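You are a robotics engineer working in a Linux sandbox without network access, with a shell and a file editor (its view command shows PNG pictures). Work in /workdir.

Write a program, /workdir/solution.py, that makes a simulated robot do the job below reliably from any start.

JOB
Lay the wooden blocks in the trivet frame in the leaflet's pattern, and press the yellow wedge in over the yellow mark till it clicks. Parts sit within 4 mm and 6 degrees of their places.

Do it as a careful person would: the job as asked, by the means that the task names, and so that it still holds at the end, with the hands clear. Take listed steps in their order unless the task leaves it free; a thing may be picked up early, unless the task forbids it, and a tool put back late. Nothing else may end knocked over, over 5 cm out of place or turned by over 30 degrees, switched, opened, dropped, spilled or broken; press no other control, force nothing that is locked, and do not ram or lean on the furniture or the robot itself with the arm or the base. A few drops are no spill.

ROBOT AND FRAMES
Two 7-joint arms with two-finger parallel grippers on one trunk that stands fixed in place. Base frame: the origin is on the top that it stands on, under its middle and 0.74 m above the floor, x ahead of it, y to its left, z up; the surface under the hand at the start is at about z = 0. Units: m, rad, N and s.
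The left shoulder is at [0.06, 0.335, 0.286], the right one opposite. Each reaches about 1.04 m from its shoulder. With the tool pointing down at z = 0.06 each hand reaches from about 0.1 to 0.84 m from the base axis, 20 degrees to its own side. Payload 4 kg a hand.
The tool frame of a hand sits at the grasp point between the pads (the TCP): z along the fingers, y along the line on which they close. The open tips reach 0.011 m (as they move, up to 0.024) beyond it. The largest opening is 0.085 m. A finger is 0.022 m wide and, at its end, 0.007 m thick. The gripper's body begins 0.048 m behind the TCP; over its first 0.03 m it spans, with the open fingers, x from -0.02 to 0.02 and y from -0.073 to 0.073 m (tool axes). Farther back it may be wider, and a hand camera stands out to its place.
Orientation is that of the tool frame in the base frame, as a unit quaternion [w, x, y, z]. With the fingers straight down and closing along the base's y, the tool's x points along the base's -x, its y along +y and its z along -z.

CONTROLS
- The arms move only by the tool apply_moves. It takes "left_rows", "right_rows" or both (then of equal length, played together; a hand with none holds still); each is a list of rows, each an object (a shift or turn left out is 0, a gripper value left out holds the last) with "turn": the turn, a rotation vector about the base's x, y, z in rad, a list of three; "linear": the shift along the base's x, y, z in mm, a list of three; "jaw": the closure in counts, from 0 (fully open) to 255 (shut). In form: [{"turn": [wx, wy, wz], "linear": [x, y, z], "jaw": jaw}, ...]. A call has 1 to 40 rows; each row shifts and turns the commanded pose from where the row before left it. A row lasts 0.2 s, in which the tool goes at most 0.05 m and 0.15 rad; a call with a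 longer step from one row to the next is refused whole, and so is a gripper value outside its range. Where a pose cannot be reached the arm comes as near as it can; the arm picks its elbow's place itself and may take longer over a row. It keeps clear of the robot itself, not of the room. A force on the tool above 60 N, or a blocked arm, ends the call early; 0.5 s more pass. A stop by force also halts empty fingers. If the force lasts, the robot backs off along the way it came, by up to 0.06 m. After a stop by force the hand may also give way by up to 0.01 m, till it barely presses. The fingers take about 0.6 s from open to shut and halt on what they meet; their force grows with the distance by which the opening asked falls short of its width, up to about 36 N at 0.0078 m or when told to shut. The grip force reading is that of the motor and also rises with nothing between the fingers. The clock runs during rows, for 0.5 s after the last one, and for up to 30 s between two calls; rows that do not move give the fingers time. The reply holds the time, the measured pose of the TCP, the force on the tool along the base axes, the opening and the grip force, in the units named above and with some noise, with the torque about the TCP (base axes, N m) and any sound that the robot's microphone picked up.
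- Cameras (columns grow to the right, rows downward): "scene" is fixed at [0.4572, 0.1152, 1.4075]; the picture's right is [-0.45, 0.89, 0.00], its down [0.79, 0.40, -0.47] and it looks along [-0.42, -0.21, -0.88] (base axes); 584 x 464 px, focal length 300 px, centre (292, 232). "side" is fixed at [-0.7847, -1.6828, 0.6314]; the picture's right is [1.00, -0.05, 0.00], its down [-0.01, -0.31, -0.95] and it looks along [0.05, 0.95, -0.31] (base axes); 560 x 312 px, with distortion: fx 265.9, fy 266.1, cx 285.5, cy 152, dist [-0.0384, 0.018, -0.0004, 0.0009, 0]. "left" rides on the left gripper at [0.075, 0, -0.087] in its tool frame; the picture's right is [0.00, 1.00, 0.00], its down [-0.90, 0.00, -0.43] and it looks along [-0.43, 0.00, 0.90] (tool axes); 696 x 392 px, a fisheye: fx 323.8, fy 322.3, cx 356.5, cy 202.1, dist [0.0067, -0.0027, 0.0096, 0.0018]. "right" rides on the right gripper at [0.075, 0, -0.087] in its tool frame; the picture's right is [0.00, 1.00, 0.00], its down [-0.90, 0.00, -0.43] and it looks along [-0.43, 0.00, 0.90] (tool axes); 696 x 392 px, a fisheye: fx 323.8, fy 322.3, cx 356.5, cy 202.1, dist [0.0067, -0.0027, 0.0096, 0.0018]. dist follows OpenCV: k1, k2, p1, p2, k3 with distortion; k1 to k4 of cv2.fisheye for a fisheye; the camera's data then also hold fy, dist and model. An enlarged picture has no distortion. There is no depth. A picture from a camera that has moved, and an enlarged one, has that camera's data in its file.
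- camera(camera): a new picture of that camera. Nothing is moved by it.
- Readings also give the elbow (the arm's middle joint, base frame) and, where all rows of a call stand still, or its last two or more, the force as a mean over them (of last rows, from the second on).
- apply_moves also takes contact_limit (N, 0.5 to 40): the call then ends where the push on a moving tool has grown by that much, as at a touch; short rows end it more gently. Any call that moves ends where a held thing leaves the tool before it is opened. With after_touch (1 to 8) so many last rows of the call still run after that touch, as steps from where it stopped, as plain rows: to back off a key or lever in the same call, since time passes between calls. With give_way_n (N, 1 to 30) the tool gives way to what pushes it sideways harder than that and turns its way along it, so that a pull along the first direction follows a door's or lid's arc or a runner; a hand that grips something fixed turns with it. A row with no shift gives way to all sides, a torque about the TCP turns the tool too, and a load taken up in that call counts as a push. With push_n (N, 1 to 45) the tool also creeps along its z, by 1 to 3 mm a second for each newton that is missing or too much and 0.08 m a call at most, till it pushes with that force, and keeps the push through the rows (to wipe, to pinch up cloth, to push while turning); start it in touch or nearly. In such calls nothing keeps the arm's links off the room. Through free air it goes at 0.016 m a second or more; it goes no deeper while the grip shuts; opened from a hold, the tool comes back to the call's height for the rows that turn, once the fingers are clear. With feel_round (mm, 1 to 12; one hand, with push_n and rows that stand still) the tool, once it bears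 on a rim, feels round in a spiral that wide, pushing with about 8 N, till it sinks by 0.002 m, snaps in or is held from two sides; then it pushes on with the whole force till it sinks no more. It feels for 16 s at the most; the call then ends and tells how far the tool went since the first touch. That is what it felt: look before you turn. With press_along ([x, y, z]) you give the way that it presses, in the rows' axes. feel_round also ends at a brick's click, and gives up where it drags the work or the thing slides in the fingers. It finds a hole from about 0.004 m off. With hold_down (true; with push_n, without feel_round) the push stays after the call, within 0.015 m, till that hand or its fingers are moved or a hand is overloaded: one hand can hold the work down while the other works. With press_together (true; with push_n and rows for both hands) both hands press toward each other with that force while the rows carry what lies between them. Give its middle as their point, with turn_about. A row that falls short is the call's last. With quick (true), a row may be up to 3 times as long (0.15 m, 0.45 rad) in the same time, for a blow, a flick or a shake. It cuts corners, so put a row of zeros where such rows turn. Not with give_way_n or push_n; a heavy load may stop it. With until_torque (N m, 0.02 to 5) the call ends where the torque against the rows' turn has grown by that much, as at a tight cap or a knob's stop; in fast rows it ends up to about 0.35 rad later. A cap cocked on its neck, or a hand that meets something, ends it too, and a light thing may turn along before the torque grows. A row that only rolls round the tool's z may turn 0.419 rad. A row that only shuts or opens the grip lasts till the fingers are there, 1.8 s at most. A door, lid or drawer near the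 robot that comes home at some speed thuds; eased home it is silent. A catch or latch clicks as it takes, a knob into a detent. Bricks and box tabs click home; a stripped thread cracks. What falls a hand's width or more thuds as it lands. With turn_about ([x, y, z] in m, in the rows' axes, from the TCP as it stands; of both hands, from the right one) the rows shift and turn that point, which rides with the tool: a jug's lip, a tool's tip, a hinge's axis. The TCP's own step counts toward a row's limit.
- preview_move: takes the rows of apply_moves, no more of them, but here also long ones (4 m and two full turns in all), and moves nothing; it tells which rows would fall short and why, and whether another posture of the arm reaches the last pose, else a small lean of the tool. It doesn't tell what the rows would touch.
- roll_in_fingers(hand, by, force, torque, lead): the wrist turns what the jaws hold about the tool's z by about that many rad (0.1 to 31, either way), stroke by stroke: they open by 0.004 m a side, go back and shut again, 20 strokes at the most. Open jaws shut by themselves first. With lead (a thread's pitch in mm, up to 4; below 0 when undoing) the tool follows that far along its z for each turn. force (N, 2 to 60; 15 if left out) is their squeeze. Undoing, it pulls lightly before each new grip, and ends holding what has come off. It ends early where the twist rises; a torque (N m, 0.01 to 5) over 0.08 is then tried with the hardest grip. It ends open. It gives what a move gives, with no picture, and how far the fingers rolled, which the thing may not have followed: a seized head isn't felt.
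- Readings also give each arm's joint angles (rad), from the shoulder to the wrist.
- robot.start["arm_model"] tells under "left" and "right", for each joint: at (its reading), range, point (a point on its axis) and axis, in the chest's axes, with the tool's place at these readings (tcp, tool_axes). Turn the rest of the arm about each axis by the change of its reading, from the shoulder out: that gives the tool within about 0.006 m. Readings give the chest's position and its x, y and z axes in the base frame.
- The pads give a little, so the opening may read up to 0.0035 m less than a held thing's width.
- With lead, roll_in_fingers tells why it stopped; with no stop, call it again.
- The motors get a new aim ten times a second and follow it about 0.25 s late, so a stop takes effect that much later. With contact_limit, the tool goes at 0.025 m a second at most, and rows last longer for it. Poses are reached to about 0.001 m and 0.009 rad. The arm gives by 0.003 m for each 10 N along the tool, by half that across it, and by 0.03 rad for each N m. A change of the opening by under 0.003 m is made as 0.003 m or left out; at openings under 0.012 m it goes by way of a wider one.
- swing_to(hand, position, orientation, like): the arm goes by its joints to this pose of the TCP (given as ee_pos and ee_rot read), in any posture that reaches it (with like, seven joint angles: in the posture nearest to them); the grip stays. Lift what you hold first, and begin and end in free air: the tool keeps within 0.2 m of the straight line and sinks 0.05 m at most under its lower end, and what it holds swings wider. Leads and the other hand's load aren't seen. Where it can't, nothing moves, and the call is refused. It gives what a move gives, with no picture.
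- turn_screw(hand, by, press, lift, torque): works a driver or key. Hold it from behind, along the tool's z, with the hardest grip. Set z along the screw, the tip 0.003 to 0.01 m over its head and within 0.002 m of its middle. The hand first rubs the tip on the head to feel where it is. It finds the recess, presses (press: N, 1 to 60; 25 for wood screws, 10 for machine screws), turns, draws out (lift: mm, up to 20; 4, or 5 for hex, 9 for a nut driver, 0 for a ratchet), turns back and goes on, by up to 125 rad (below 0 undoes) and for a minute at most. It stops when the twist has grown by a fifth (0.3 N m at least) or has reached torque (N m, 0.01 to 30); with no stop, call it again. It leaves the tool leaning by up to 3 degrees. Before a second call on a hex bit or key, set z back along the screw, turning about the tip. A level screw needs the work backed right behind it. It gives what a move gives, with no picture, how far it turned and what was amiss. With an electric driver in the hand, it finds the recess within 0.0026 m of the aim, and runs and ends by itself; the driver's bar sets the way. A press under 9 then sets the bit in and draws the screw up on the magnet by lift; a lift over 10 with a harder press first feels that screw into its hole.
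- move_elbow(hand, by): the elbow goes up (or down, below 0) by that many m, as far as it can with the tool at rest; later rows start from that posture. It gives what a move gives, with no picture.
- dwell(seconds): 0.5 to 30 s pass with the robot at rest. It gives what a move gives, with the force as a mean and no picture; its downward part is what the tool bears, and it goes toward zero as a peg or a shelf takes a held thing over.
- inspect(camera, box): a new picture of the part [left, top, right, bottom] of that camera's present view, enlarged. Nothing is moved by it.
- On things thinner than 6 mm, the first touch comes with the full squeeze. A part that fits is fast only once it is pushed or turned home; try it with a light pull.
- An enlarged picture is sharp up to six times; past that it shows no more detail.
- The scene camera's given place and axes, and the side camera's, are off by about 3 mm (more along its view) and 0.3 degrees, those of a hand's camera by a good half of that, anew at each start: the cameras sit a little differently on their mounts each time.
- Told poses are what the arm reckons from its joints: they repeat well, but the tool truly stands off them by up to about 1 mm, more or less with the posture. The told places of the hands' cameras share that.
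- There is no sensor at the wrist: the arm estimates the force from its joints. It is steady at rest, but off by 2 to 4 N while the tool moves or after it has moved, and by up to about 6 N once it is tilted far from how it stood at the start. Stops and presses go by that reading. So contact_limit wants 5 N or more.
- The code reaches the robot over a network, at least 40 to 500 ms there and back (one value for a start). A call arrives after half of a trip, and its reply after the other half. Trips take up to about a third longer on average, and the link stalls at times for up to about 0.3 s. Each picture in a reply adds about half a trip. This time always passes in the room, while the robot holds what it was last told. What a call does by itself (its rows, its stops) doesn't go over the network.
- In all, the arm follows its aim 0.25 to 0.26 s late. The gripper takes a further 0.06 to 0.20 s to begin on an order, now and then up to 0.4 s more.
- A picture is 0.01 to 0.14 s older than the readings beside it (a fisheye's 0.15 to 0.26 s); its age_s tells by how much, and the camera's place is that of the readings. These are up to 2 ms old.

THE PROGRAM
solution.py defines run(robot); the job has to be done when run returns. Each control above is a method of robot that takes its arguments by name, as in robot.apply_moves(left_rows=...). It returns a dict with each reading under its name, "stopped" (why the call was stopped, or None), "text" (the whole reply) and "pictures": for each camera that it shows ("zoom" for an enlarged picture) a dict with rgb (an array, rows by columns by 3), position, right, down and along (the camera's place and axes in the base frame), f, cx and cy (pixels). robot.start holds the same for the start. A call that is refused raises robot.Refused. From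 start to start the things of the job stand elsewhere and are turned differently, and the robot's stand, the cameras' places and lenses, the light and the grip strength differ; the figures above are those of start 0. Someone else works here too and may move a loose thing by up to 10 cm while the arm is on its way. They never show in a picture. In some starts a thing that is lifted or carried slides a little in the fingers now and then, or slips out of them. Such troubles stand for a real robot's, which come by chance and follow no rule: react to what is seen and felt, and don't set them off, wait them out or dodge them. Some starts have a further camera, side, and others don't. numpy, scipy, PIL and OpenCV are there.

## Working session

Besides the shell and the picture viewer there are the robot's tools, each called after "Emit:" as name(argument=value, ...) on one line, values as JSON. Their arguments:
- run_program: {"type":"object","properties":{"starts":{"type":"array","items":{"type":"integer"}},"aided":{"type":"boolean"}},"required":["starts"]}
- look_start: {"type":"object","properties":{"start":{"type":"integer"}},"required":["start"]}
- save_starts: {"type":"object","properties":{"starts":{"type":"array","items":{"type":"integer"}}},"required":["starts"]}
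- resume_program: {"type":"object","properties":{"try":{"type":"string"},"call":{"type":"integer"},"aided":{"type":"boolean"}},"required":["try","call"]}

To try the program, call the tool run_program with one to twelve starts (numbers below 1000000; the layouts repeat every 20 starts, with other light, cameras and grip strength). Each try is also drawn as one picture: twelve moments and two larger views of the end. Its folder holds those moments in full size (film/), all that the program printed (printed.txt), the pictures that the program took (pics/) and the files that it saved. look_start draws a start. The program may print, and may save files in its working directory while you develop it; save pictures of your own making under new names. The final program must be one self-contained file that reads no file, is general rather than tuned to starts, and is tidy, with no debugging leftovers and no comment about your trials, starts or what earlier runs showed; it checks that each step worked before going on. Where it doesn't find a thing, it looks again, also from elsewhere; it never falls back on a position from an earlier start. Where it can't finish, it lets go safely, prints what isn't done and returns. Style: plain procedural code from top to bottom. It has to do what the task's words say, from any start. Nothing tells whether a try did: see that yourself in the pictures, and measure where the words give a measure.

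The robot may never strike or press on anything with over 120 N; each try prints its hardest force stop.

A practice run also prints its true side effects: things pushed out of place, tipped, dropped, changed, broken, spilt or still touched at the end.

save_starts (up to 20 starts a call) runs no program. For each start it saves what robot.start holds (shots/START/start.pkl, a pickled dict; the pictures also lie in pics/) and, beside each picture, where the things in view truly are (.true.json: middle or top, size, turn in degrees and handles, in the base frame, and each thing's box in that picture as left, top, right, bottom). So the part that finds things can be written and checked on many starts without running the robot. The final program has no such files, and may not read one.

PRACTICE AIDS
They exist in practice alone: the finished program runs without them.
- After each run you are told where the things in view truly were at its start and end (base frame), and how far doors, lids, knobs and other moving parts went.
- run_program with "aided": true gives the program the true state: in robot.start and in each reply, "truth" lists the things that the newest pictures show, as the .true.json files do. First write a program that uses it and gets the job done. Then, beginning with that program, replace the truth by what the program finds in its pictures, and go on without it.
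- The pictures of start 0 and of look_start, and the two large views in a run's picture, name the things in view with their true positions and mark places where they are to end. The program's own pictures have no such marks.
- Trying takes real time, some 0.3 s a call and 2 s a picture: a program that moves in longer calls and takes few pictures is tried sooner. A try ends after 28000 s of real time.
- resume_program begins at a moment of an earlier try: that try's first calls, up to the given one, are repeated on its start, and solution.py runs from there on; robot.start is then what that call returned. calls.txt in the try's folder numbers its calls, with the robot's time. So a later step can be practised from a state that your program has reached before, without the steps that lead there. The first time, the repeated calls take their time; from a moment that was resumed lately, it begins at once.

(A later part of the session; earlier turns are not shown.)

```bash
cd /workdir && wc -l src/*.py && cat build.sh && cat src/00_head.py src/05_debug.py src/10_see.py
```

```text
   30 src/00_head.py
   42 src/05_debug.py
  236 src/10_see.py
  226 src/20_arms.py
  291 src/30_find.py
  326 src/40_handle.py
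  261 src/50_lay.py
    9 src/99_survey.py
 1421 total
#!/bin/bash
cd /workdir
if [ "$1" = final ]; then cat src/00_head.py src/10_see.py src/20_arms.py src/30_find.py src/40_handle.py src/50_lay.py | grep -v '# DEBUG' > solution.py
else cat src/00_head.py src/05_debug.py src/10_see.py src/20_arms.py src/30_find.py src/40_handle.py src/50_lay.py > solution.py; fi
python -m pyflakes solution.py 2>/dev/null; python -c "import solution"; wc -l solution.py
"""Lays the wooden blocks in the trivet frame as the leaflet shows and locks them with the wedge."""
import itertools

import cv2
import numpy as np
from numpy.linalg import norm
from scipy import ndimage
from scipy.optimize import linear_sum_assignment
from scipy.spatial.transform import Rotation

# The robot.
SIDE = dict(left=1, right=-1)
SHOULDER = np.array([0.06, 0.335, 0.286])
UPPER_ARM, FOREARM, WRIST = 0.4208, 0.3143, 0.3095
POSTS = [(0, 0, 0.047, 0.06), (0, 0, 0.036, 1.0), (0.06, 0.332, 0.048, 0.34), (0.06, -0.332, 0.048, 0.34)]
FINGER = 0.007
OPEN = 0.085
CAMERA = np.array([[0, -0.9026, -0.4305, 0.075], [1, 0, 0, 0], [0, -0.4305, 0.9026, -0.087], [0, 0, 0, 1]])

# The kit, as half sizes. The frame's pose is the middle of its floor, with x toward the yellow mark.
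HALF = dict(long=np.array([0.02975, 0.01475, 0.011]), square=np.array([0.01475, 0.01475, 0.011]),
            wedge=np.array([0.0595, 0.007, 0.011]))
OUTSIDE, INSIDE = np.array([0.1075, 0.0705]), np.array([0.0975, 0.0605])
WALL, MARK, CELL = 0.008, 0.0145, 0.03
ROWS, COLUMNS = 4, 6

UP = np.array([0, 0, 1.0])
FAINT = 1.0


import pickle
DBG = dict(job=None, n=0)
def debug_start(job):
    DBG.update(job=job, n=0, log=open("log.txt", "w"), data=open("data.pkl", "wb"))
    np.set_printoptions(precision=3, suppress=True, linewidth=200)
def debug(tag, *values, **data):
    if DBG["job"] is None: return
    def show(v):
        if isinstance(v, (float, np.floating)): return "%.3g" % v
        if isinstance(v, np.ndarray): return "[" + " ".join(("%.1f" if abs(v).max() > 1.001 else "%.3f") % x for x in v.ravel()) + "]"
        return str(v)
    print("%.0f p%d" % (DBG["job"]["now"]["clock"], DBG["n"]), tag, *map(show, values), file=DBG["log"], flush=True)
    pickle.dump(dict(data, tag=tag, n=DBG["n"]), DBG["data"]); DBG["data"].flush()
def debug_picture(job, hand, picture):
    DBG["n"] += 1
    pickle.dump(dict(tag="picture", n=DBG["n"], hand=hand, width=job["now"][hand + "_width"], offset=job["offset"][hand],
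                     position=picture["position"], filled=sum(s["filled"] for s in job["slots"]), q=job["now"][hand + "_joint angles"]), DBG["data"]); DBG["data"].flush()
def debug_end(job):
    print("filled", sum(s["filled"] for s in job["slots"]), "pictures", DBG["n"])


def debug_save(job):
    state = {k: v for k, v in job.items() if k not in ("robot", "now", "lens")}
    state["lens"] = {h: dict(job["lens"][h], rgb=np.zeros(job["lens"][h]["rgb"].shape, bool)[..., :1]) for h in SIDE}
    state["now"] = {k: v for k, v in job["now"].items() if k != "pictures"}
    import zlib
    debug("state", sum(s["filled"] for s in job["slots"]), "%.2f" % job["now"]["clock"], state=zlib.compress(pickle.dumps(state)), clock=job["now"]["clock"])
def debug_resume(job):
    if job["now"]["clock"] < 1: return False
    import zlib
    now = job["now"]
    job.update(pickle.loads(zlib.decompress(RESUME)))
    if abs(now["clock"] - job["now"]["clock"]) > 0.5:
        job["now"] = dict(job["now"], **now)
        job["aim"] = {h: tool(job, h) for h in SIDE}
    return True
RESUME = None
def debug_reply(hand, reply):
    import re
    print("%.1f" % reply["clock"], list(reply), reply["text"], file=DBG.setdefault("texts", open("texts.txt", "a")), flush=True)
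    extra = [l for l in reply["text"].split("\n") if re.search("reach|sound|click|hear|micro|thud", l, re.I)]
    if reply["stopped"] or extra: debug("reply", hand, str(reply["stopped"])[:90], extra)
# ---------------------------------------------------------------- geometry

def unit(v):
    return np.asarray(v, float) / norm(v)


def rot(vector):
    return cv2.Rodrigues(np.asarray(vector, float))[0]


def turn_between(a, b):
    return Rotation.from_matrix(b[:3, :3] @ a[:3, :3].T).as_rotvec()


def pose(place=(0, 0, 0), axes=np.eye(3)):
    T = np.eye(4)
    T[:3, :3], T[:3, 3] = axes, place
    return T


def yawed(angle):
    return rot([0, 0, angle])


def heading(v):
    return np.arctan2(v[1], v[0])


def wrap(angle, period=2 * np.pi):
    return (angle + period / 2) % period - period / 2


def inv(T):
    return pose(-T[:3, :3].T @ T[:3, 3], T[:3, :3].T)


def at(T, points):
    return np.asarray(points, float) @ T[:3, :3].T + T[:3, 3]


def shifted(T, shift):
    return pose(T[:3, 3] + shift, T[:3, :3])


def span(x, y, z):
    """A box, as its pose and half size, from its range along each axis."""
    ranges = np.array([x, y, z])
    return pose(ranges.mean(1)), abs(ranges[:, 1] - ranges[:, 0]) / 2


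def carried(T, boxes, margin=0.0):
    return [(T @ B, half + margin) for B, half in boxes]


def gap(first, second):
    """The least gap between two lists of boxes, below zero where they overlap."""
    if not first or not second:
        return 1.0
    i, j = np.indices((len(first), len(second))).reshape(2, -1)
    (A, a), (B, b) = [[np.array(column)[k] for column in zip(*boxes)] for boxes, k in ((first, i), (second, j))]
    u, v = A[:, :3, :3].transpose(0, 2, 1), B[:, :3, :3].transpose(0, 2, 1)
    axes = np.concatenate([u, v, np.cross(u[:, :, None], v[:, None]).reshape(-1, 9, 3) + 1e-9], 1)
    axes /= norm(axes, axis=2, keepdims=True)
    apart = abs(axes @ (A - B)[:, :3, 3:]) - abs(axes @ A[:, :3, :3]) @ a[..., None] - abs(axes @ B[:, :3, :3]) @ b[..., None]
    return apart.max(1).min()


def fingertip(width):
    """How far the tips reach beyond the TCP at this opening."""
    return np.sqrt(0.05715 ** 2 - (width / 2 - 0.005) ** 2) - 0.0323


def finger_boxes(width):
    tip, pad = fingertip(width), width / 2
    return [span((-x, x), (s * inner, s * outer), (tip - back, tip - front)) for s in (-1, 1)
            for x, inner, outer, front, back in ((0.011, pad, pad + FINGER, 0, 0.007),
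                                                 (0.0135, pad, pad + 0.0135, 0.007, 0.04),
                                                 (0.02, 0.003 + 0.3 * width, 0.062 + 0.14 * width, 0.038, 0.09))]


def body_boxes():
    """The gripper's body with the wrist, the camera and the housing above it."""
    return [span((-0.057, 0.04), (-0.016, 0.016), (-0.125, -0.075)), span((-0.038, 0.038), (-0.04, 0.04), (-0.35, -0.075)),
            span((0.04, 0.105), (-0.016, 0.016), (-0.125, -0.077)), span((0, 0.088), (-0.052, 0.052), (-0.165, -0.128))]


def outline(edges, spacing, chamfer=0.0):
    """Points along edges, each given by its two ends and the normals of its two faces."""
    rows = []
    for a, b, n1, n2 in edges:
        a, b = np.array(a, float), np.array(b, float)
        count = max(int(norm(b - a) / spacing), 2)
        for s in np.linspace(0, 1, count + 2)[1:-1]:
            rows.append([*(a + s * (b - a)), *unit(b - a), *n1, *n2])
    rows = np.array(rows)
    return dict(points=rows[:, :3], along=rows[:, 3:6], n1=rows[:, 6:9], n2=rows[:, 9:], chamfer=chamfer)


def prism(length, section):
    """The edges of a bar along x with this convex, anticlockwise (y, z) section."""
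    h, n = length / 2, len(section)
    sides = np.roll(section, -1, 0) - section
    normals = [unit([0, dz, -dy]) for dy, dz in sides]
    edges = [([-h, *section[i]], [h, *section[i]], normals[i - 1], normals[i]) for i in range(n)]
    return edges + [([s * h, *section[i]], [s * h, *section[(i + 1) % n]], normals[i], [s, 0, 0])
                    for i in range(n) for s in (-1, 1)]


def box_edges(half):
    return prism(2 * half[0], np.array([[-1, -1], [1, -1], [1, 1], [-1, 1]]) * half[1:])


# ---------------------------------------------------------------- pictures

def make_view(picture, width, offset):
    """A hand camera's picture, with the tool's pose and the camera's corrected place."""
    axes = np.array([picture["right"], picture["down"], picture["along"]]).T
    tool = pose(picture["position"], axes) @ inv(CAMERA)
    return dict(picture, axes=axes, tool=tool, eye=at(tool, CAMERA[:3, 3] + offset),
                image=cv2.GaussianBlur(picture["rgb"].astype(np.float32), (0, 0), 0.7),
                hand=carried(tool, finger_boxes(width), 0.0012))


def project(view, points):
    x, y, z = np.moveaxis((points - view["eye"]) @ view["axes"], -1, 0)
    if view.get("model") == "fisheye":
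        r = np.hypot(x, y) + 1e-12
        angle = np.minimum(np.arctan2(r, z), 1.4)
        scale = angle * np.polyval([*view["dist"][::-1], 1], angle ** 2) / r
    else:
        scale = 1 / np.maximum(z, 1e-3)
    return np.stack([view["cx"] + view["f"] * scale * x,
                     view["cy"] + view.get("fy", view["f"]) * scale * y], -1) - 0.5


def sample(view, pixels):
    grid = pixels.reshape(len(pixels), -1, 2).astype(np.float32)
    colours = cv2.remap(view["image"], grid, None, cv2.INTER_LINEAR, borderMode=cv2.BORDER_REPLICATE)
    return colours.reshape(*pixels.shape[:-1], 3)


def in_sight(view, points, boxes=()):
    """Which points lie in the picture and behind neither the fingers nor one of the boxes."""
    rows, columns = view["image"].shape[:2]
    pixels = project(view, points)
    seen = (pixels > 4).all(-1) & (pixels < [columns - 5, rows - 5]).all(-1)
    if view.get("model") == "fisheye":
        seen &= np.hypot(*np.moveaxis(pixels - [view["cx"], view["cy"]], -1, 0)) < 0.47 * columns
    for T, half in [*view["hand"], *boxes]:
        eye = (view["eye"] - T[:3, 3]) @ T[:3, :3]
        ray = (points - view["eye"]) @ T[:3, :3] + 1e-12
        a, b = (-half - eye) / ray, (half - eye) / ray
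        enter, leave = np.minimum(a, b).max(-1), np.maximum(a, b).min(-1)
        seen &= ~((enter < leave) & (enter < 1) & (leave > 0))
    return seen


def visible_edges(view, shape, T, boxes):
    """The shape's edge points that this view shows, their directions and which of them are on its rim."""
    to_eye = at(inv(T), view["eye"]) - shape["points"]
    n1, n2 = shape["n1"], shape["n2"]
    f1, f2 = (n1 * to_eye).sum(1), (n2 * to_eye).sum(1)
    rim = (f1 > 0) != (f2 > 0)
    share = np.where(rim, (f1 > 0) == (f1 + f2 > 0), 0.5)[:, None]
    points = at(T, shape["points"] - shape["chamfer"] * (share * n1 + (1 - share) * n2))
    keep = ((f1 > 0) | (f2 > 0)) & in_sight(view, points, boxes)
    return points[keep], shape["along"][keep] @ T[:3, :3].T, rim[keep]


def find_edges(view, points, along, reach):
    """Across each edge point, the offset (m) to the best step in colour, and that step's strength."""
    pixels = project(view, points)
    slope = np.stack([project(view, points + e) - pixels for e in 1e-4 * np.eye(3)], -1) / 1e-4
    tangent = np.einsum("nij,nj->ni", slope, along)
    tangent /= norm(tangent, axis=1, keepdims=True) + 1e-9
    normal = tangent[:, ::-1] * [-1, 1]
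    pull = np.einsum("ni,nij->nj", normal, slope)
    scale = norm(pull, axis=1)
    reach = np.maximum(reach * scale, 1.5)
    steps = np.arange(-int(reach.max()) - 3, int(reach.max()) + 4)
    spots = (pixels[:, None, None] + steps[:, None, None] * normal[:, None, None]
             + np.array([-1.5, 0, 1.5])[:, None] * tangent[:, None, None])
    colours = sample(view, spots).mean(2)
    strength = (norm(colours[:, 2:] - colours[:, :-2], axis=2)
                / np.sqrt(colours[:, 1:-1].mean(2) + 25))
    before, here, after = strength[:, :-2], strength[:, 1:-1], strength[:, 2:]
    steps = steps[2:-2]
    rating = here * ((here >= before) & (here >= after)) * np.exp(-(steps / reach[:, None]) ** 2)
    best = np.arange(len(points)), rating.argmax(1)
    bend = np.maximum(2 * here[best] - before[best] - after[best], 1e-6)
    offset = steps[best[1]] + np.clip((after[best] - before[best]) / (2 * bend), -0.5, 0.5)
    return offset / scale, here[best] * (rating[best] > 0), pull / scale[:, None], scale


def fit(views, shape, T, reaches, sigma, boxes=(), A=np.eye(3)):
    """Moves the shape's pose onto the edges in the views.

    sigma tells how far the pose may lie off its first guess: three shifts along and three turns about the axes A.
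    Returns the pose and the share of the outline that the views bear out.
    """
    guess, stiffness = T, np.diag(1 / np.square(sigma))
    for reach in reaches:
        rows = []
        for view in views:
            points, along, rim = visible_edges(view, shape, T, boxes)
            if len(points):
                offset, strength, pull, scale = find_edges(view, points, along, reach)
                rows.append(np.column_stack([pull @ A, np.cross(points - T[:3, 3], pull) @ A, offset, strength, scale, rim]))
        if sum(len(r) for r in rows) < 12:
            return T, 0.0
        rows = np.vstack(rows)
        J, (offset, strength, scale, rim) = rows[:, :6], rows[:, 6:].T
        noise = np.hypot(0.0004, 0.7 / scale)
        trust = strength ** 2 / (strength ** 2 + FAINT ** 2) * np.where(rim, 1, 0.4)
        off, step = np.r_[(T - guess)[:3, 3] @ A, turn_between(guess, T) @ A], np.zeros(6)
        for _ in range(4):
            weight = trust / noise ** 2 / (1 + ((offset - J @ step) / np.maximum(noise, reach / 3)) ** 2) ** 2
            step = np.linalg.solve(J.T @ (J * weight[:, None]) + stiffness, J.T @ (weight * offset) - stiffness @ off)
        T = pose(T[:3, 3] + A @ step[:3], rot(A @ step[3:]) @ T[:3, :3])
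    borne = trust * np.exp(-((offset - J @ step) / (1.5 * noise)) ** 2)
    return T, borne.sum() / np.where(rim, 1, 0.4).sum()


def camera_offset(view, width):
    """How far the camera sits off its given place, told by where it sees the fingers' edges."""
    edges, x, pad = [], [1, 0, 0], width / 2
    for s in (-1, 1):
        edges += [([face, s * (pad + y), back], [face, s * (pad + y), front], x, x) for face, y, back, front in
                  ((0.011, 0.00184, -0.02, 0.004), (0.011, 0.00706, -0.02, -0.003), (-0.011, 0.00035, -0.018, 0.002))]
        edges += [([0.011, s * (pad + 0.0025), z], [0.011, s * (pad + 0.0065), z], x, x) for z in (-0.0262, 0.0082)]
    shape, view = outline(edges, 0.001), dict(view, hand=[])
    T, _ = max((fit([view], shape, view["tool"] @ pose(guess), [0.0015, 0.001, 0.001, 0.0005], [0.03] * 3 + [1e-6] * 3)
                for guess in itertools.product((-0.002, 0, 0.002), repeat=3)), key=lambda result: result[1])
    return -at(inv(view["tool"]), T[:3, 3])
```

```bash
cd /workdir && cat src/20_arms.py src/30_find.py
```

```text
# ---------------------------------------------------------------- arms

ARCHES = [(0, 0, 0), (0, 0, 0.05), (0.06, 0, 0.05), (0, 0, 0.12), (-0.06, 0, 0.05), (0.12, 0, 0.12)]


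def other(hand):
    return "right" if hand == "left" else "left"


def tool(job, hand):
    w, x, y, z = job["now"][hand + "_ee_rot"]
    return pose(job["now"][hand + "_ee_pos"], Rotation.from_quat([x, y, z, w]).as_matrix())


def opening(job, hand):
    return job["now"][hand + "_width"]


def jaw_for(width):
    return int(round(np.interp(width, [0, 0.0151, 0.0315, 0.0451, 0.0653, 0.0852], [255, 210, 160, 120, 60, 0])))


def downward(place, facing, lean=(0, 0, 0)):
    """A tool pose with the fingers down and the camera on the side of this heading."""
    return pose(place, rot(lean) @ yawed(facing) @ np.diag([1.0, -1, -1]))


def from_shoulder(hand, T):
    return at(T, [0, 0, -WRIST]) - SHOULDER * [1, SIDE[hand], 1]


def joints(hand, T):
    """The joint angles that reach a tool pose with the elbow up."""
    wrist = from_shoulder(hand, T)
    elbow = np.arccos(np.clip((wrist @ wrist - UPPER_ARM ** 2 - FOREARM ** 2) / (2 * UPPER_ARM * FOREARM), -1, 1))
    lift = np.arccos(unit(wrist)[2]) - np.arctan2(FOREARM * np.sin(elbow), UPPER_ARM + FOREARM * np.cos(elbow))
    rest = (yawed(heading(wrist)) @ rot([0, lift + elbow, 0])).T @ T[:3, :3] @ yawed(np.pi)
    twist, bend, roll = heading(rest[:, 2]), np.arccos(np.clip(rest[2, 2], -1, 1)), heading(rest[2] * [-1, 1, 0])
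    s = SIDE[hand]
    return np.array([-s * heading(wrist), lift, 0, elbow, s * twist, bend, s * roll])


def in_reach(hand, T, slack=0.0):
    angles = joints(hand, T)
    return (np.all(abs(angles) < np.array([1.9, 1.6, 1, 2.44, 1.7, 1.9, 2.7]) + slack) and angles[3] > 0.55 - slack
            and np.hypot(*from_shoulder(hand, T)[:2]) > 0.15)


def part_box(part):
    return part["T"], HALF[part["kind"]]


def thing_boxes(job, but=None):
    """The parts and the frame, as last seen."""
    boxes = [part_box(part) for part in job["parts"] if part is not but]
    if job["frame"] is not None:
        (x, y), (inner_x, inner_y) = OUTSIDE, INSIDE
        boxes += laid_boxes(job, job["frame"])
        boxes += carried(job["frame"], [span((s * inner_x, s * x), (-y, y), (-WALL, WALL)) for s in (-1, 1)]
                         + [span((-x, x), (s * inner_y, s * y), (-WALL, WALL)) for s in (-1, 1)]
                         + [span((-x, x), (-y, y), (-WALL, 0))])
    return boxes


def room_gap(job, hand, T, width):
    """How far the hand stays from the mast, the arms' feet, the leaflet and the sides of the work space."""
    boxes = [(pose([x, y, 0], yawed(heading(T[:2, 3] - [x, y]))), np.array([radius, radius, height])) for x, y, radius, height in POSTS]
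    return gap(carried(T, finger_boxes(width) + body_boxes()), boxes + job["leaflet"] + job["bounds"])


def clearance(job, hand, T, width, but=None, alone=False):
    """How much room the hand has at a pose, beyond the margins that it needs; alone: with the other hand parked."""
    things = thing_boxes(job, but)
    board = [span((-1, 1), (-1, 1), (-1, 0.01))]
    rest = carried(rest_pose(other(hand)) if alone else job["aim"][other(hand)],
                   finger_boxes(opening(job, other(hand))) + body_boxes())
    fingers, body = carried(T, finger_boxes(width)), carried(T, body_boxes())
    return min(gap(fingers, things) - 0.002, gap(body, things + board) - 0.006,
               gap(fingers + body, rest) - 0.008, room_gap(job, hand, T, width) - 0.012)


def take_reply(job, reply, hand):
    """Keeps a reply's readings and the commanded pose. Tells whether the call ran to its end."""
    job["now"] = reply
    debug_reply(hand, reply)  # DEBUG
    done = not reply["stopped"] and "out of reach" not in reply["text"]
    if not done:
        job["aim"][hand] = tool(job, hand)
    return done


def move(job, hand, path, pace=0.035, jaw=None, still=0, **options):
    """Takes the tool through these poses. Tells whether it got there."""
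    rows = []
    for a, b in zip([job["aim"][hand], *path], path):
        shift, turn = b[:3, 3] - a[:3, 3], turn_between(a, b)
        count = int(max(norm(shift) / pace, norm(turn) / 0.14)) + 1
        rows += [dict(linear=(1000 * shift / count).tolist(), turn=(turn / count).tolist()) for _ in range(count)]
    rows += [dict(linear=[0, 0, 0]) for _ in range(still)]
    if jaw is not None:
        rows[0]["jaw"] = jaw
    job["aim"][hand] = path[-1]
    return all(take_reply(job, job["robot"].apply_moves(**{hand + "_rows": rows[i:i + 40]}, **options), hand)
               for i in range(0, len(rows), 40))


def set_jaw(job, hand, width):
    rows = [dict(jaw=jaw_for(width)), dict(linear=[0, 0, 0])]
    return take_reply(job, job["robot"].apply_moves(**{hand + "_rows": rows}), hand)


def lean_and_facing(T):
    axis = np.cross(-UP, T[:3, 2])
    lean = axis / (norm(axis) + 1e-9) * np.arctan2(norm(axis), -T[2, 2])
    return lean, heading(rot(-lean) @ T[:3, 0])


def free_path(hand, start, goal, arch, long_way):
    """Poses from start to goal that arch by this much and keep the wrist away from the shoulder."""
    (lean0, facing0), (lean1, facing1) = lean_and_facing(start), lean_and_facing(goal)
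    turn = wrap(facing1 - facing0)
    turn -= long_way * np.sign(turn) * 2 * np.pi
    least = min(np.hypot(*from_shoulder(hand, start)[:2]), np.hypot(*from_shoulder(hand, goal)[:2]), 0.28)
    count = int(max(norm(goal[:3, 3] - start[:3, 3]) / 0.03, np.hypot(turn, norm(lean1 - lean0)) / 0.13, norm(arch) / 0.01)) + 1
    path = []
    for s in np.linspace(0, 1, count + 1)[1:]:
        place = (1 - s) * start[:3, 3] + s * goal[:3, 3] + np.array(arch) * min(1, 4 * s, 4 - 4 * s)
        T = downward(place, facing0 + s * turn, (1 - s) * lean0 + s * lean1)
        out = from_shoulder(hand, T) * [1, 1, 0]
        path.append(shifted(T, unit(out) * max(0, least - norm(out))))
    return path


def route(job, hand, start, goal, width):
    """The clearest of a few ways through free air from start to goal; None if none is clear."""
    held, things = job["held"][hand], thing_boxes(job)
    best, best_room = None, -0.004
    for arch, long_way in itertools.product(ARCHES, (0, 1)):
        path = free_path(hand, start, goal, arch, long_way)
        rolls = [joints(hand, T)[6] for T in [start, *path]]
        if abs(np.diff(rolls)).max() < 2 and all(in_reach(hand, T, 0.2) for T in path):
            room = min(clearance(job, hand, T, width) for T in path)
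            if held:
                room = min(room, gap([(T @ held["T"], HALF[held["kind"]]) for T in path], things) - 0.005)
            if room > best_room + 0.002:
                best, best_room = path, room
            if room > 0.003:
                break
    return best


def travel(job, hand, goal, width=None):
    """Goes through free air to a pose. Tells whether it got there."""
    path = route(job, hand, job["aim"][hand], goal, max(opening(job, hand), width or 0))
    if path is None: debug("noroute", hand, job["aim"][hand][:3, 3], goal[:3, 3], start=job["aim"][hand], goal=goal, parts=job["parts"])  # DEBUG
    if path is None or not move(job, hand, path, 0.045, None if width is None else jaw_for(width), still=3):
        return False
    if norm(tool(job, hand)[:3, 3] - goal[:3, 3]) > 0.002:
        job["aim"][hand] = tool(job, hand)
        return move(job, hand, [goal], still=3)
    return True


def rest_pose(hand, height=0.44):
    return downward([0.36, 0.33 * SIDE[hand], height], -SIDE[hand] * np.pi / 2)


def straighten(job, hand, T):
    """Swings the arm into the elbow-up posture at this pose."""
    x, y, z, w = Rotation.from_matrix(T[:3, :3]).as_quat().tolist()
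    reply = job["robot"].swing_to(hand=hand, position=T[:3, 3].tolist(), orientation=[w, x, y, z],
                                  like=joints(hand, T).tolist())
    job["aim"][hand] = T
    return take_reply(job, reply, hand)


def park(job, hand):
    """Takes a hand up and aside, out of the other's way."""
    goal = rest_pose(hand)
    if norm(job["aim"][hand][:3, 3] - goal[:3, 3]) > 0.01 and not travel(job, hand, goal):
        move(job, hand, [shifted(job["aim"][hand], 0.08 * UP)])
        travel(job, hand, goal)
    if abs(np.array(job["now"][hand + "_joint angles"]) - joints(hand, job["aim"][hand])).max() > 0.5:
        straighten(job, hand, goal)


def look(job, hand, point=None, size=0.05):
    """A picture from a hand's camera; with a point, an enlarged one of that much round it."""
    if point is None:
        picture = job["robot"].camera(camera=hand)["pictures"][hand]
    else:
        lens = job["lens"][hand]
        camera = tool(job, hand) @ CAMERA
        middle = project(dict(lens, eye=camera[:3, 3], axes=camera[:3, :3]), point)
        reach = min(lens["f"] * size / norm(point - camera[:3, 3]), 190)
        middle = np.clip(middle, reach, np.array(lens["rgb"].shape[1::-1]) - reach)
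        box = np.r_[middle - reach, middle + reach].astype(int).tolist()
        picture = job["robot"].inspect(camera=hand, box=box)["pictures"]["zoom"]
    debug_picture(job, hand, picture)  # DEBUG
    return dict(make_view(picture, opening(job, hand), job["offset"][hand]), name=hand)


def get_ready(job):
    """Brings both arms into a known posture and measures where their cameras sit."""
    for hand in SIDE:
        job["aim"][hand] = tool(job, hand)
        move(job, hand, [pose([0.35, 0.25 * SIDE[hand], 0.35], job["aim"][hand][:3, :3])], jaw=0)
    for hand in SIDE:
        if not straighten(job, hand, rest_pose(hand, 0.35)):
            raise RuntimeError(f"the {hand} arm could not take its working posture")
        move(job, hand, [rest_pose(hand)], still=3)
        job["offset"][hand] = camera_offset(look(job, hand), opening(job, hand))


def sweep(job, stops, x, height):
    """Pictures of the table from above, taken with each hand at these distances from the middle."""
    views = []
    for hand in SIDE:
        park(job, other(hand))
        for y in stops:
            if travel(job, hand, downward([x, y * SIDE[hand], height], -SIDE[hand] * np.pi / 2),
                      None if job["held"][hand] else OPEN):
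                views.append(look(job, hand))
    return views


# ---------------------------------------------------------------- finding things

PITCH = 0.002
GRID = np.stack(np.meshgrid(np.arange(0, 0.6, PITCH), np.arange(-0.7, 0.6, PITCH), 0.02, indexing="ij"), -1)[:, :, 0]
REACHES = [0.006, 0.004, 0.003, 0.002, 0.0015, 0.001, 0.0008]
FREE, FLAT = [0.01, 0.01, 0.002, 0.3, 0.3, 0.3], [0.01, 0.01, 0.002, 1e-4, 1e-4, 0.3]
UPRIGHT = [0.02, 0.02, 0.02, 0.03, 0.03, 0.03]
TAPER = np.array([[-0.004, -0.011], [0.004, -0.011], [0.007, -0.004], [0.007, 0.011], [-0.007, 0.011], [-0.007, -0.004]])
WOODS = dict(maple=(0.1, 0.3), cherry=(0.68, -0.5), walnut=(0.22, -0.6))
PRINT_SCALE, EASEL_TILT = 0.447, np.radians(60)


def ring_edges(half, z, normals):
    """The four edges of a level rectangle; normals gives an edge's faces from its outward direction."""
    size = np.r_[half, 0]
    return [((out - np.cross(UP, out)) * size + z * UP, (out + np.cross(UP, out)) * size + z * UP, *normals(out))
            for out in np.array([[1, 0, 0], [0, 1, 0], [-1, 0, 0], [0, -1, 0]])]


def frame_edges():
    x, y = INSIDE - [MARK, 0]
    return (ring_edges(OUTSIDE, WALL, lambda out: (UP, out)) + ring_edges(OUTSIDE, -0.006, lambda out: (-UP, out))
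            + ring_edges(INSIDE, WALL, lambda out: (UP, -out)) + ring_edges(INSIDE, 0, lambda out: (-out, -out))
            + [([x, -y, 0], [x, y, 0], UP, UP)])


SHAPE = dict(long=outline(box_edges(HALF["long"]), 0.003, 0.001), square=outline(box_edges(HALF["square"]), 0.003, 0.001),
             wedge=outline(prism(2 * HALF["wedge"][0], TAPER), 0.003, 0.0005),
             frame=outline(frame_edges(), 0.005, 0.0005),
             panel=outline(ring_edges(PRINT_SCALE * OUTSIDE, 0, lambda out: (UP, -UP)), 0.003))


def tones(view, points):
    """The colours at these places as redness, yellowness and lightness, on a log scale."""
    return np.log(sample(view, project(view, points)) + 5) @ np.array([[1, 0, 0], [-1, 1, 1], [0, -1, 0]], np.float32)


def yellowness(colours):
    return colours[..., 1] - 1.2 * abs(colours[..., 0])


def board_grey(views):
    """A camera's rendering of the grey board, the commonest colour in the middle of the table."""
    middle = GRID[(abs(GRID[..., 0] - 0.33) < 0.11) & (abs(GRID[..., 1]) < 0.25)][::7]
    seen = np.vstack([tones(view, middle)[in_sight(view, middle)] for view in views])
    return np.median(seen[norm(seen[:, :2] - np.median(seen[:, :2], 0), axis=1) < 0.08], 0)


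def colour_at(job, views, points):
    seen = np.vstack([tones(view, points)[in_sight(view, points)] - job["grey"][view["name"]] for view in views])
    return np.median(seen, 0) if len(seen) else np.zeros(3)


def table_map(job, views, lift=0.0):
    """The table from above, each spot taken mainly from the views most nearly over it."""
    total, weight, plane = 0, 1e-9, GRID + lift * UP
    for view in views:
        inward = ndimage.distance_transform_edt(in_sight(view, plane))
        slant = norm(plane[..., :2] - view["eye"][:2], axis=2) / view["eye"][2]
        share = (np.minimum(inward / 15, 1) * np.exp(-10 * slant))[..., None]
        total, weight = total + share * (tones(view, plane) - job["grey"][view["name"]]), weight + share
    return (total / weight).astype(np.float32)


def matches(image, half, angles, count):
    """Where a rectangle differs most from what lies on each of its sides: row, column and angle, the best first."""
    rows, columns = image.shape[:2]
    size, (long, short) = int(np.hypot(rows, columns)), np.round(half[:2] / PITCH).astype(int)
    scores, add_up = [], np.ones((1, 3))
    for angle in angles:
        M = cv2.getRotationMatrix2D((columns / 2, rows / 2), -float(angle), 1)
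        M[:, 2] += (size - columns) / 2, (size - rows) / 2
        turned = cv2.warpAffine(image, M, (size, size))
        end, side = cv2.blur(turned, (2 * short - 3, 3)), cv2.blur(turned, (3, 2 * long - 3))
        steps = [cv2.transform((np.roll(strip, s * (far - 3), axis) - np.roll(strip, s * (far + 3), axis)) ** 2, add_up) ** 0.5
                 for strip, far, axis in ((end, long, 0), (side, short, 1)) for s in (-1, 1)]
        mean, square = (cv2.blur(power, (2 * short - 3, 2 * long - 3)) for power in (turned, turned ** 2))
        score = 1 / sum(1 / (step + 0.01) for step in steps) / np.sqrt(abs(cv2.transform(square - mean ** 2, add_up)) + 0.01)
        scores.append(cv2.warpAffine(score, M, (columns, rows), flags=cv2.INTER_LINEAR | cv2.WARP_INVERSE_MAP))
    best, angle = np.max(scores, 0), np.radians(angles)[np.argmax(scores, 0)]
    peaks = sorted(np.argwhere(best == ndimage.maximum_filter(best, 15)), key=lambda peak: -best[tuple(peak)])
    return [(i, j, angle[i, j]) for i, j in peaks[:count]]


def guesses_on_table(image, kind, count):
    angles = np.arange(0, 90 if kind == "square" else 180, 10)
    return [pose(GRID[i, j], yawed(angle)) for i, j, angle in matches(image, HALF[kind], angles, count)]


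def views_of(views, T, count=3):
    """The views that show a place best, all from one camera."""
    around = at(T, 0.015 * np.r_[np.eye(3), -np.eye(3)])
    showing = sorted((view for view in views if in_sight(view, around).mean() > 0.8),
                     key=lambda view: norm(view["eye"] - T[:3, 3]))
    cameras = [[view for view in showing if view["name"] == hand][:count] for hand in SIDE]
    return max(cameras, key=lambda mine: sum(norm(view["eye"] - T[:3, 3]) ** -4 for view in mine[:2]))


def best_fit(views, kind, guesses, sigma, boxes=(), reaches=REACHES, **options):
    return max((fit(views, SHAPE[kind], T, reaches, sigma, boxes, **options) for T in guesses), key=lambda result: result[1])


def settle(views, kind, T, tries, boxes=()):
    """A part's pose near a guess: lying flat if that fits as well as any, else leaning or on its side."""
    rng, level = np.random.default_rng(0), pose(T[:3, 3], yawed(heading(T[:3, 0])))
    toward_eye = (views[0]["eye"] - T[:3, 3]) / (views[0]["eye"][2] - T[2, 3])
    shifts = [np.zeros(3), 0.008 * toward_eye - 0.008 * UP, 0.016 * toward_eye - 0.014 * UP, -0.009 * UP]
    rolls = [pose(axes=rot([k * np.pi / 2, 0, 0])) for k in range(4 if kind == "wedge" else 1)]
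    flat, quality = best_fit(views, kind, [shifted(level, shift) @ roll for shift in shifts for roll in rolls], FLAT, boxes)
    if not 0.25 < quality < 0.78:
        return flat, quality
    guesses = [T, flat]
    for k in range(tries):
        side = rot(np.pi / 2 * np.eye(3)[k // 2 % 2]) if k % 2 and kind != "wedge" else np.eye(3)
        turn = rot(rng.normal(size=3) * ([0.3, 0.1, 0.05] if kind == "wedge" else [0.25, 0.25, 0.15]))
        guesses.append(shifted(flat, rng.normal(size=3) * 0.003 + shifts[k // 4 % 2]) @ pose(axes=turn @ side))
    leaning, better = best_fit(views, kind, guesses, FREE, boxes)
    return (leaning, better - 0.05) if better - 0.05 > quality else (flat, quality)


def patch(T, half):
    """Points on the face of a box that looks up most."""
    axis = np.argmax(abs(T[2, :3]))
    spots = np.array(list(itertools.product(np.linspace(-0.6, 0.6, 5), repeat=2)))
    return at(T, np.insert(spots, axis, np.sign(T[2, axis]), 1) * half)


def slot_at(row, column, cells, wood):
    middle = [-INSIDE[0] + CELL * (column + cells / 2), INSIDE[1] - CELL * (row + 0.5), HALF["long"][2]]
    return dict(kind="long" if cells == 2 else "square", wood=wood, T=pose(middle), row=row, filled=False)


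def read_panel(job, views, T):
    """The blocks' places in the order of laying, from the picture of the trivet from above. Empty if it is unclear."""
    def printed(x, y, half):
        return colour_at(job, views, patch(T @ pose([PRINT_SCALE * x, PRINT_SCALE * y, 0]), PRINT_SCALE * np.r_[half, 0]))

    cells = np.array([[printed(*slot_at(row, column, 1, None)["T"][:2, 3], [0.012, 0.012]) for column in range(COLUMNS)]
                      for row in range(ROWS)])
    red, light = [(c - c.min()) / (np.ptp(c) + 1e-6) for c in (cells[..., 0], cells[..., 2])]
    woods = np.where(light > 0.7, "maple", np.where(red > 0.55, "cherry", "walnut"))
    spread = max(norm(cells[woods == wood] - np.median(cells[woods == wood], 0), axis=1).max() for wood in set(woods.flat))
    if len(set(woods.flat)) < 3 or spread > 0.3 * np.ptp(cells[..., 2]):
        return []
    if yellowness(printed(INSIDE[0] - MARK / 2, 0, [0.004, 0.05])) < yellowness(cells).max():
        return []
    slots = []
    for row in range(ROWS):
        column = 0
        while column < COLUMNS:
            size = 2 if column + 1 < COLUMNS and woods[row, column] == woods[row, column + 1] else 1
            slots.append(slot_at(row, column, size, str(woods[row, column])))
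            column += size
    return slots + [dict(kind="wedge", wood="yellow", row=None, filled=False,
                         T=pose([INSIDE[0] - MARK / 2, 0, HALF["wedge"][2]], yawed(np.pi / 2)))]


def find_panels(views):
    """Poses of dark upright rectangles on the leaflet that stands behind the board, the clearest first."""
    slope = np.array([np.cos(EASEL_TILT), 0, np.sin(EASEL_TILT)])
    axes = np.column_stack([[0, -1, 0], slope, np.cross([0, -1, 0], slope)])
    across, up = np.meshgrid(np.arange(-0.45, 0.45, PITCH), np.arange(-0.06, 0.3, PITCH), indexing="ij")
    found = []
    for view, foot in itertools.product(views, (0.49, 0.55)):
        sheet = at(pose([foot, 0, 0], axes), np.stack([across, up, 0 * up], -1))
        for i, j, _ in matches(tones(view, sheet) * in_sight(view, sheet)[..., None], PRINT_SCALE * OUTSIDE, [0], 4):
            T, quality = best_fit([view], "panel", [pose(sheet[i, j], axes)], UPRIGHT)
            if quality > 0.6 and in_sight(view, at(T, SHAPE["panel"]["points"])).all():
                found.append((quality, T))
    return [T for _, T in sorted(found, key=lambda result: -result[0])]


def read_leaflet(job, views):
    """Reads the pattern from close by and notes where the leaflet stands. Tells whether it could."""
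    for guess in find_panels(views)[:4]:
        hand = "left" if guess[1, 3] > 0 else "right"
        park(job, other(hand))
        if travel(job, hand, downward(guess[:3, 3] + [-0.22, 0, 0.2], -SIDE[hand] * np.pi / 2)):
            view = look(job, hand, guess[:3, 3], 0.08)
            guesses = [shifted(guess, shift) for shift in 0.008 * np.r_[np.eye(3), -np.eye(3)]]
            T, quality = best_fit([view], "panel", guesses, [0.02] * 3 + [0.1] * 3, reaches=[0.012, 0.009, *REACHES])
            job["slots"] = read_panel(job, [view], T) if quality > 0.75 else []
            if job["slots"]:
                job["leaflet"] = carried(T, [span((-0.39, 0.07), (-0.08, 0.27), (-0.2, 0.002))])
                return True
    return False


def laid_boxes(job, frame):
    return [(frame @ slot["T"], HALF[slot["kind"]]) for slot in job["slots"] if slot["filled"]]


def find_frame(job, views, bars):
    """Finds the frame from the yellow bar that is its mark."""
    guesses = [bar @ pose(axes=yawed(side * np.pi / 2)) @ pose([MARK / 2 - INSIDE[0], 0, 0]) for bar in bars for side in (1, -1)]
    best = 0.5
    for guess in guesses + [job["frame"]] * (job["frame"] is not None):
        near = views_of(views, guess, 4)
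        T, _ = fit(near, SHAPE["frame"], guess, [0.01, 0.008], [0.02, 0.02, 0.001, 1e-4, 1e-4, 0.3], laid_boxes(job, guess))
        T, quality = best_fit(near, "frame", [T], [0.01, 0.01, 0.002, 0.003, 0.003, 0.3], laid_boxes(job, T))
        if quality > best:
            job["frame"], best = T, quality
    return best > 0.5


def misfit(part, slot):
    """How unlikely it is that a thing that was seen is the part for this place."""
    if part["kind"] != slot["kind"]:
        return 100
    off = 0 if part["kind"] == "wedge" else norm((part["colour"] - WOODS[slot["wood"]]) / [0.15, 0.3])
    return off + 8 * max(0.8 - part["quality"], 0)


def yellow_bars(colours, count):
    return guesses_on_table(np.dstack([np.clip(yellowness(colours), 0, 0.7)] * 3), "wedge", count)


def guesses_in(colours, lift, counts):
    """Kinds and poses of what may be parts in a map of the table at this height."""
    contrast = colours * np.array([1.5, 1.5, 1], np.float32)
    guesses = [("wedge", T) for T in yellow_bars(colours, counts[0])]
    guesses += [(kind, T) for kind, count in zip(("long", "square"), counts[1:]) for T in guesses_on_table(contrast, kind, count)]
    return [(kind, shifted(T, lift * UP)) for kind, T in guesses]


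def try_guesses(job, views, guesses, seen, daylight):
    """Adds to the things seen those guesses that have a part's colour, fitted to the views."""
    laid = laid_boxes(job, job["frame"])
    mark = carried(job["frame"], [span((INSIDE[0] - MARK, INSIDE[0]), (-0.03, 0.03), (-0.03, 0.02))])
    for kind, guess in guesses:
        near = views_of(views, guess)
        taken = job["leaflet"] + laid + [part_box(part) for part in seen if part["quality"] > 0.72]
        if not near or gap([(guess, np.full(3, 0.002))], taken) < 0:
            continue
        red, yellow, _ = colour = colour_at(job, near, patch(guess, 0.7 * HALF[kind]))
        if red < -0.13 or yellow < -0.1 or (yellowness(colour) > 0.4) != (kind == "wedge"):
            continue
        T, quality = settle(near, kind, guess, 8, laid)
        red, _, light = colour_at(job, near, patch(T, HALF[kind]))
        light -= 0.8 * daylight[tuple(np.round((guess[:2, 3] - GRID[0, 0, :2]) / PITCH).astype(int))]
        quality -= 0.15 * sum(norm((T - place)[:2, 3]) < 0.015 for place in job["phantoms"]) * (quality < 0.72)
        on_mark = yellowness(colour) > 0.4 and gap([(T, np.full(3, 0.002))], mark) < 0
        if quality > 0.38 and gap([(T, HALF[kind])], laid) > -0.005 and not on_mark:
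            seen.append(dict(kind=kind, T=T, quality=quality, colour=np.array([red, light])))


def name_parts(job, seen):
    """Chooses among the things seen the parts that are still needed. Tells whether all were there."""
    parts, needs = [], [slot for slot in job["slots"] if not slot["filled"]]
    for part in sorted(seen, key=lambda part: -part["quality"] - 0.1 * (part["kind"] != "square")):
        if gap([part_box(part)], [part_box(known) for known in parts]) > -0.006:
            parts.append(part)
    cost = np.array([[misfit(part, slot) for part in parts] + [6] * len(needs) for slot in needs])
    job["parts"] = [dict(parts[j], wood=needs[i]["wood"]) for i, j in zip(*linear_sum_assignment(cost)) if j < len(parts)]
    return len(job["parts"]) == len(needs)


def find_things(job, views):
    """Finds the frame and the loose parts, also on top of the laid ones. Tells whether all were there."""
    colours, seen = table_map(job, views), []
    if not find_frame(job, views, yellow_bars(colours, 4)):
        return False
    outside = (abs(at(inv(job["frame"]), GRID)[..., :2]) - OUTSIDE).max(-1)
    lightness = np.clip(128 + 60 * colours[..., 2] * (outside > 0), 0, 255).astype(np.uint8)
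    daylight = (cv2.medianBlur(lightness, 51) - 128.0) / 60
    try_guesses(job, views, guesses_in(colours, 0, (4, 22, 40)), seen, daylight)
    if not name_parts(job, seen) or min(part["quality"] for part in job["parts"]) < 0.6:
        for lift in (0.016, 0.034):
            raised = table_map(job, views, lift + 0.006) * (outside < 0.05)[..., None]
            try_guesses(job, views, guesses_in(raised, lift, (2, 12, 16)), seen, daylight)
    return name_parts(job, seen)


def survey(job):
    """Looks over the table, from lower down and elsewhere while something is missing."""
    views = []
    for stops, x, height in (((0.46, 0.33, 0.19, 0.05), 0.31, 0.31), ((0.5, 0.39, 0.28, 0.17, 0.06), 0.37, 0.2),
                             ((0.23, 0.13, 0.03), 0.25, 0.2)):
        views += sweep(job, stops, x, height)
        for hand in SIDE:
            if hand not in job["grey"]:
                job["grey"][hand] = board_grey([view for view in views if view["name"] == hand])
        if (job["slots"] or read_leaflet(job, views)) and find_things(job, views):
            break
    if not job["slots"] or job["frame"] is None:
        raise RuntimeError("the leaflet's pattern or the frame was not found")
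    job["level"] += [T[:3, 3] for T in [job["frame"]] + [part["T"] for part in job["parts"]]
                     if T[2, 2] > 0.99 and abs(T[2, 3] - job["frame"][2, 3] - 0.002) < 0.004]
    debug("survey", len(views), len(job["parts"]), job["frame"][:3, 3], parts=job["parts"], frame=job["frame"], slots=job["slots"])  # DEBUG
```

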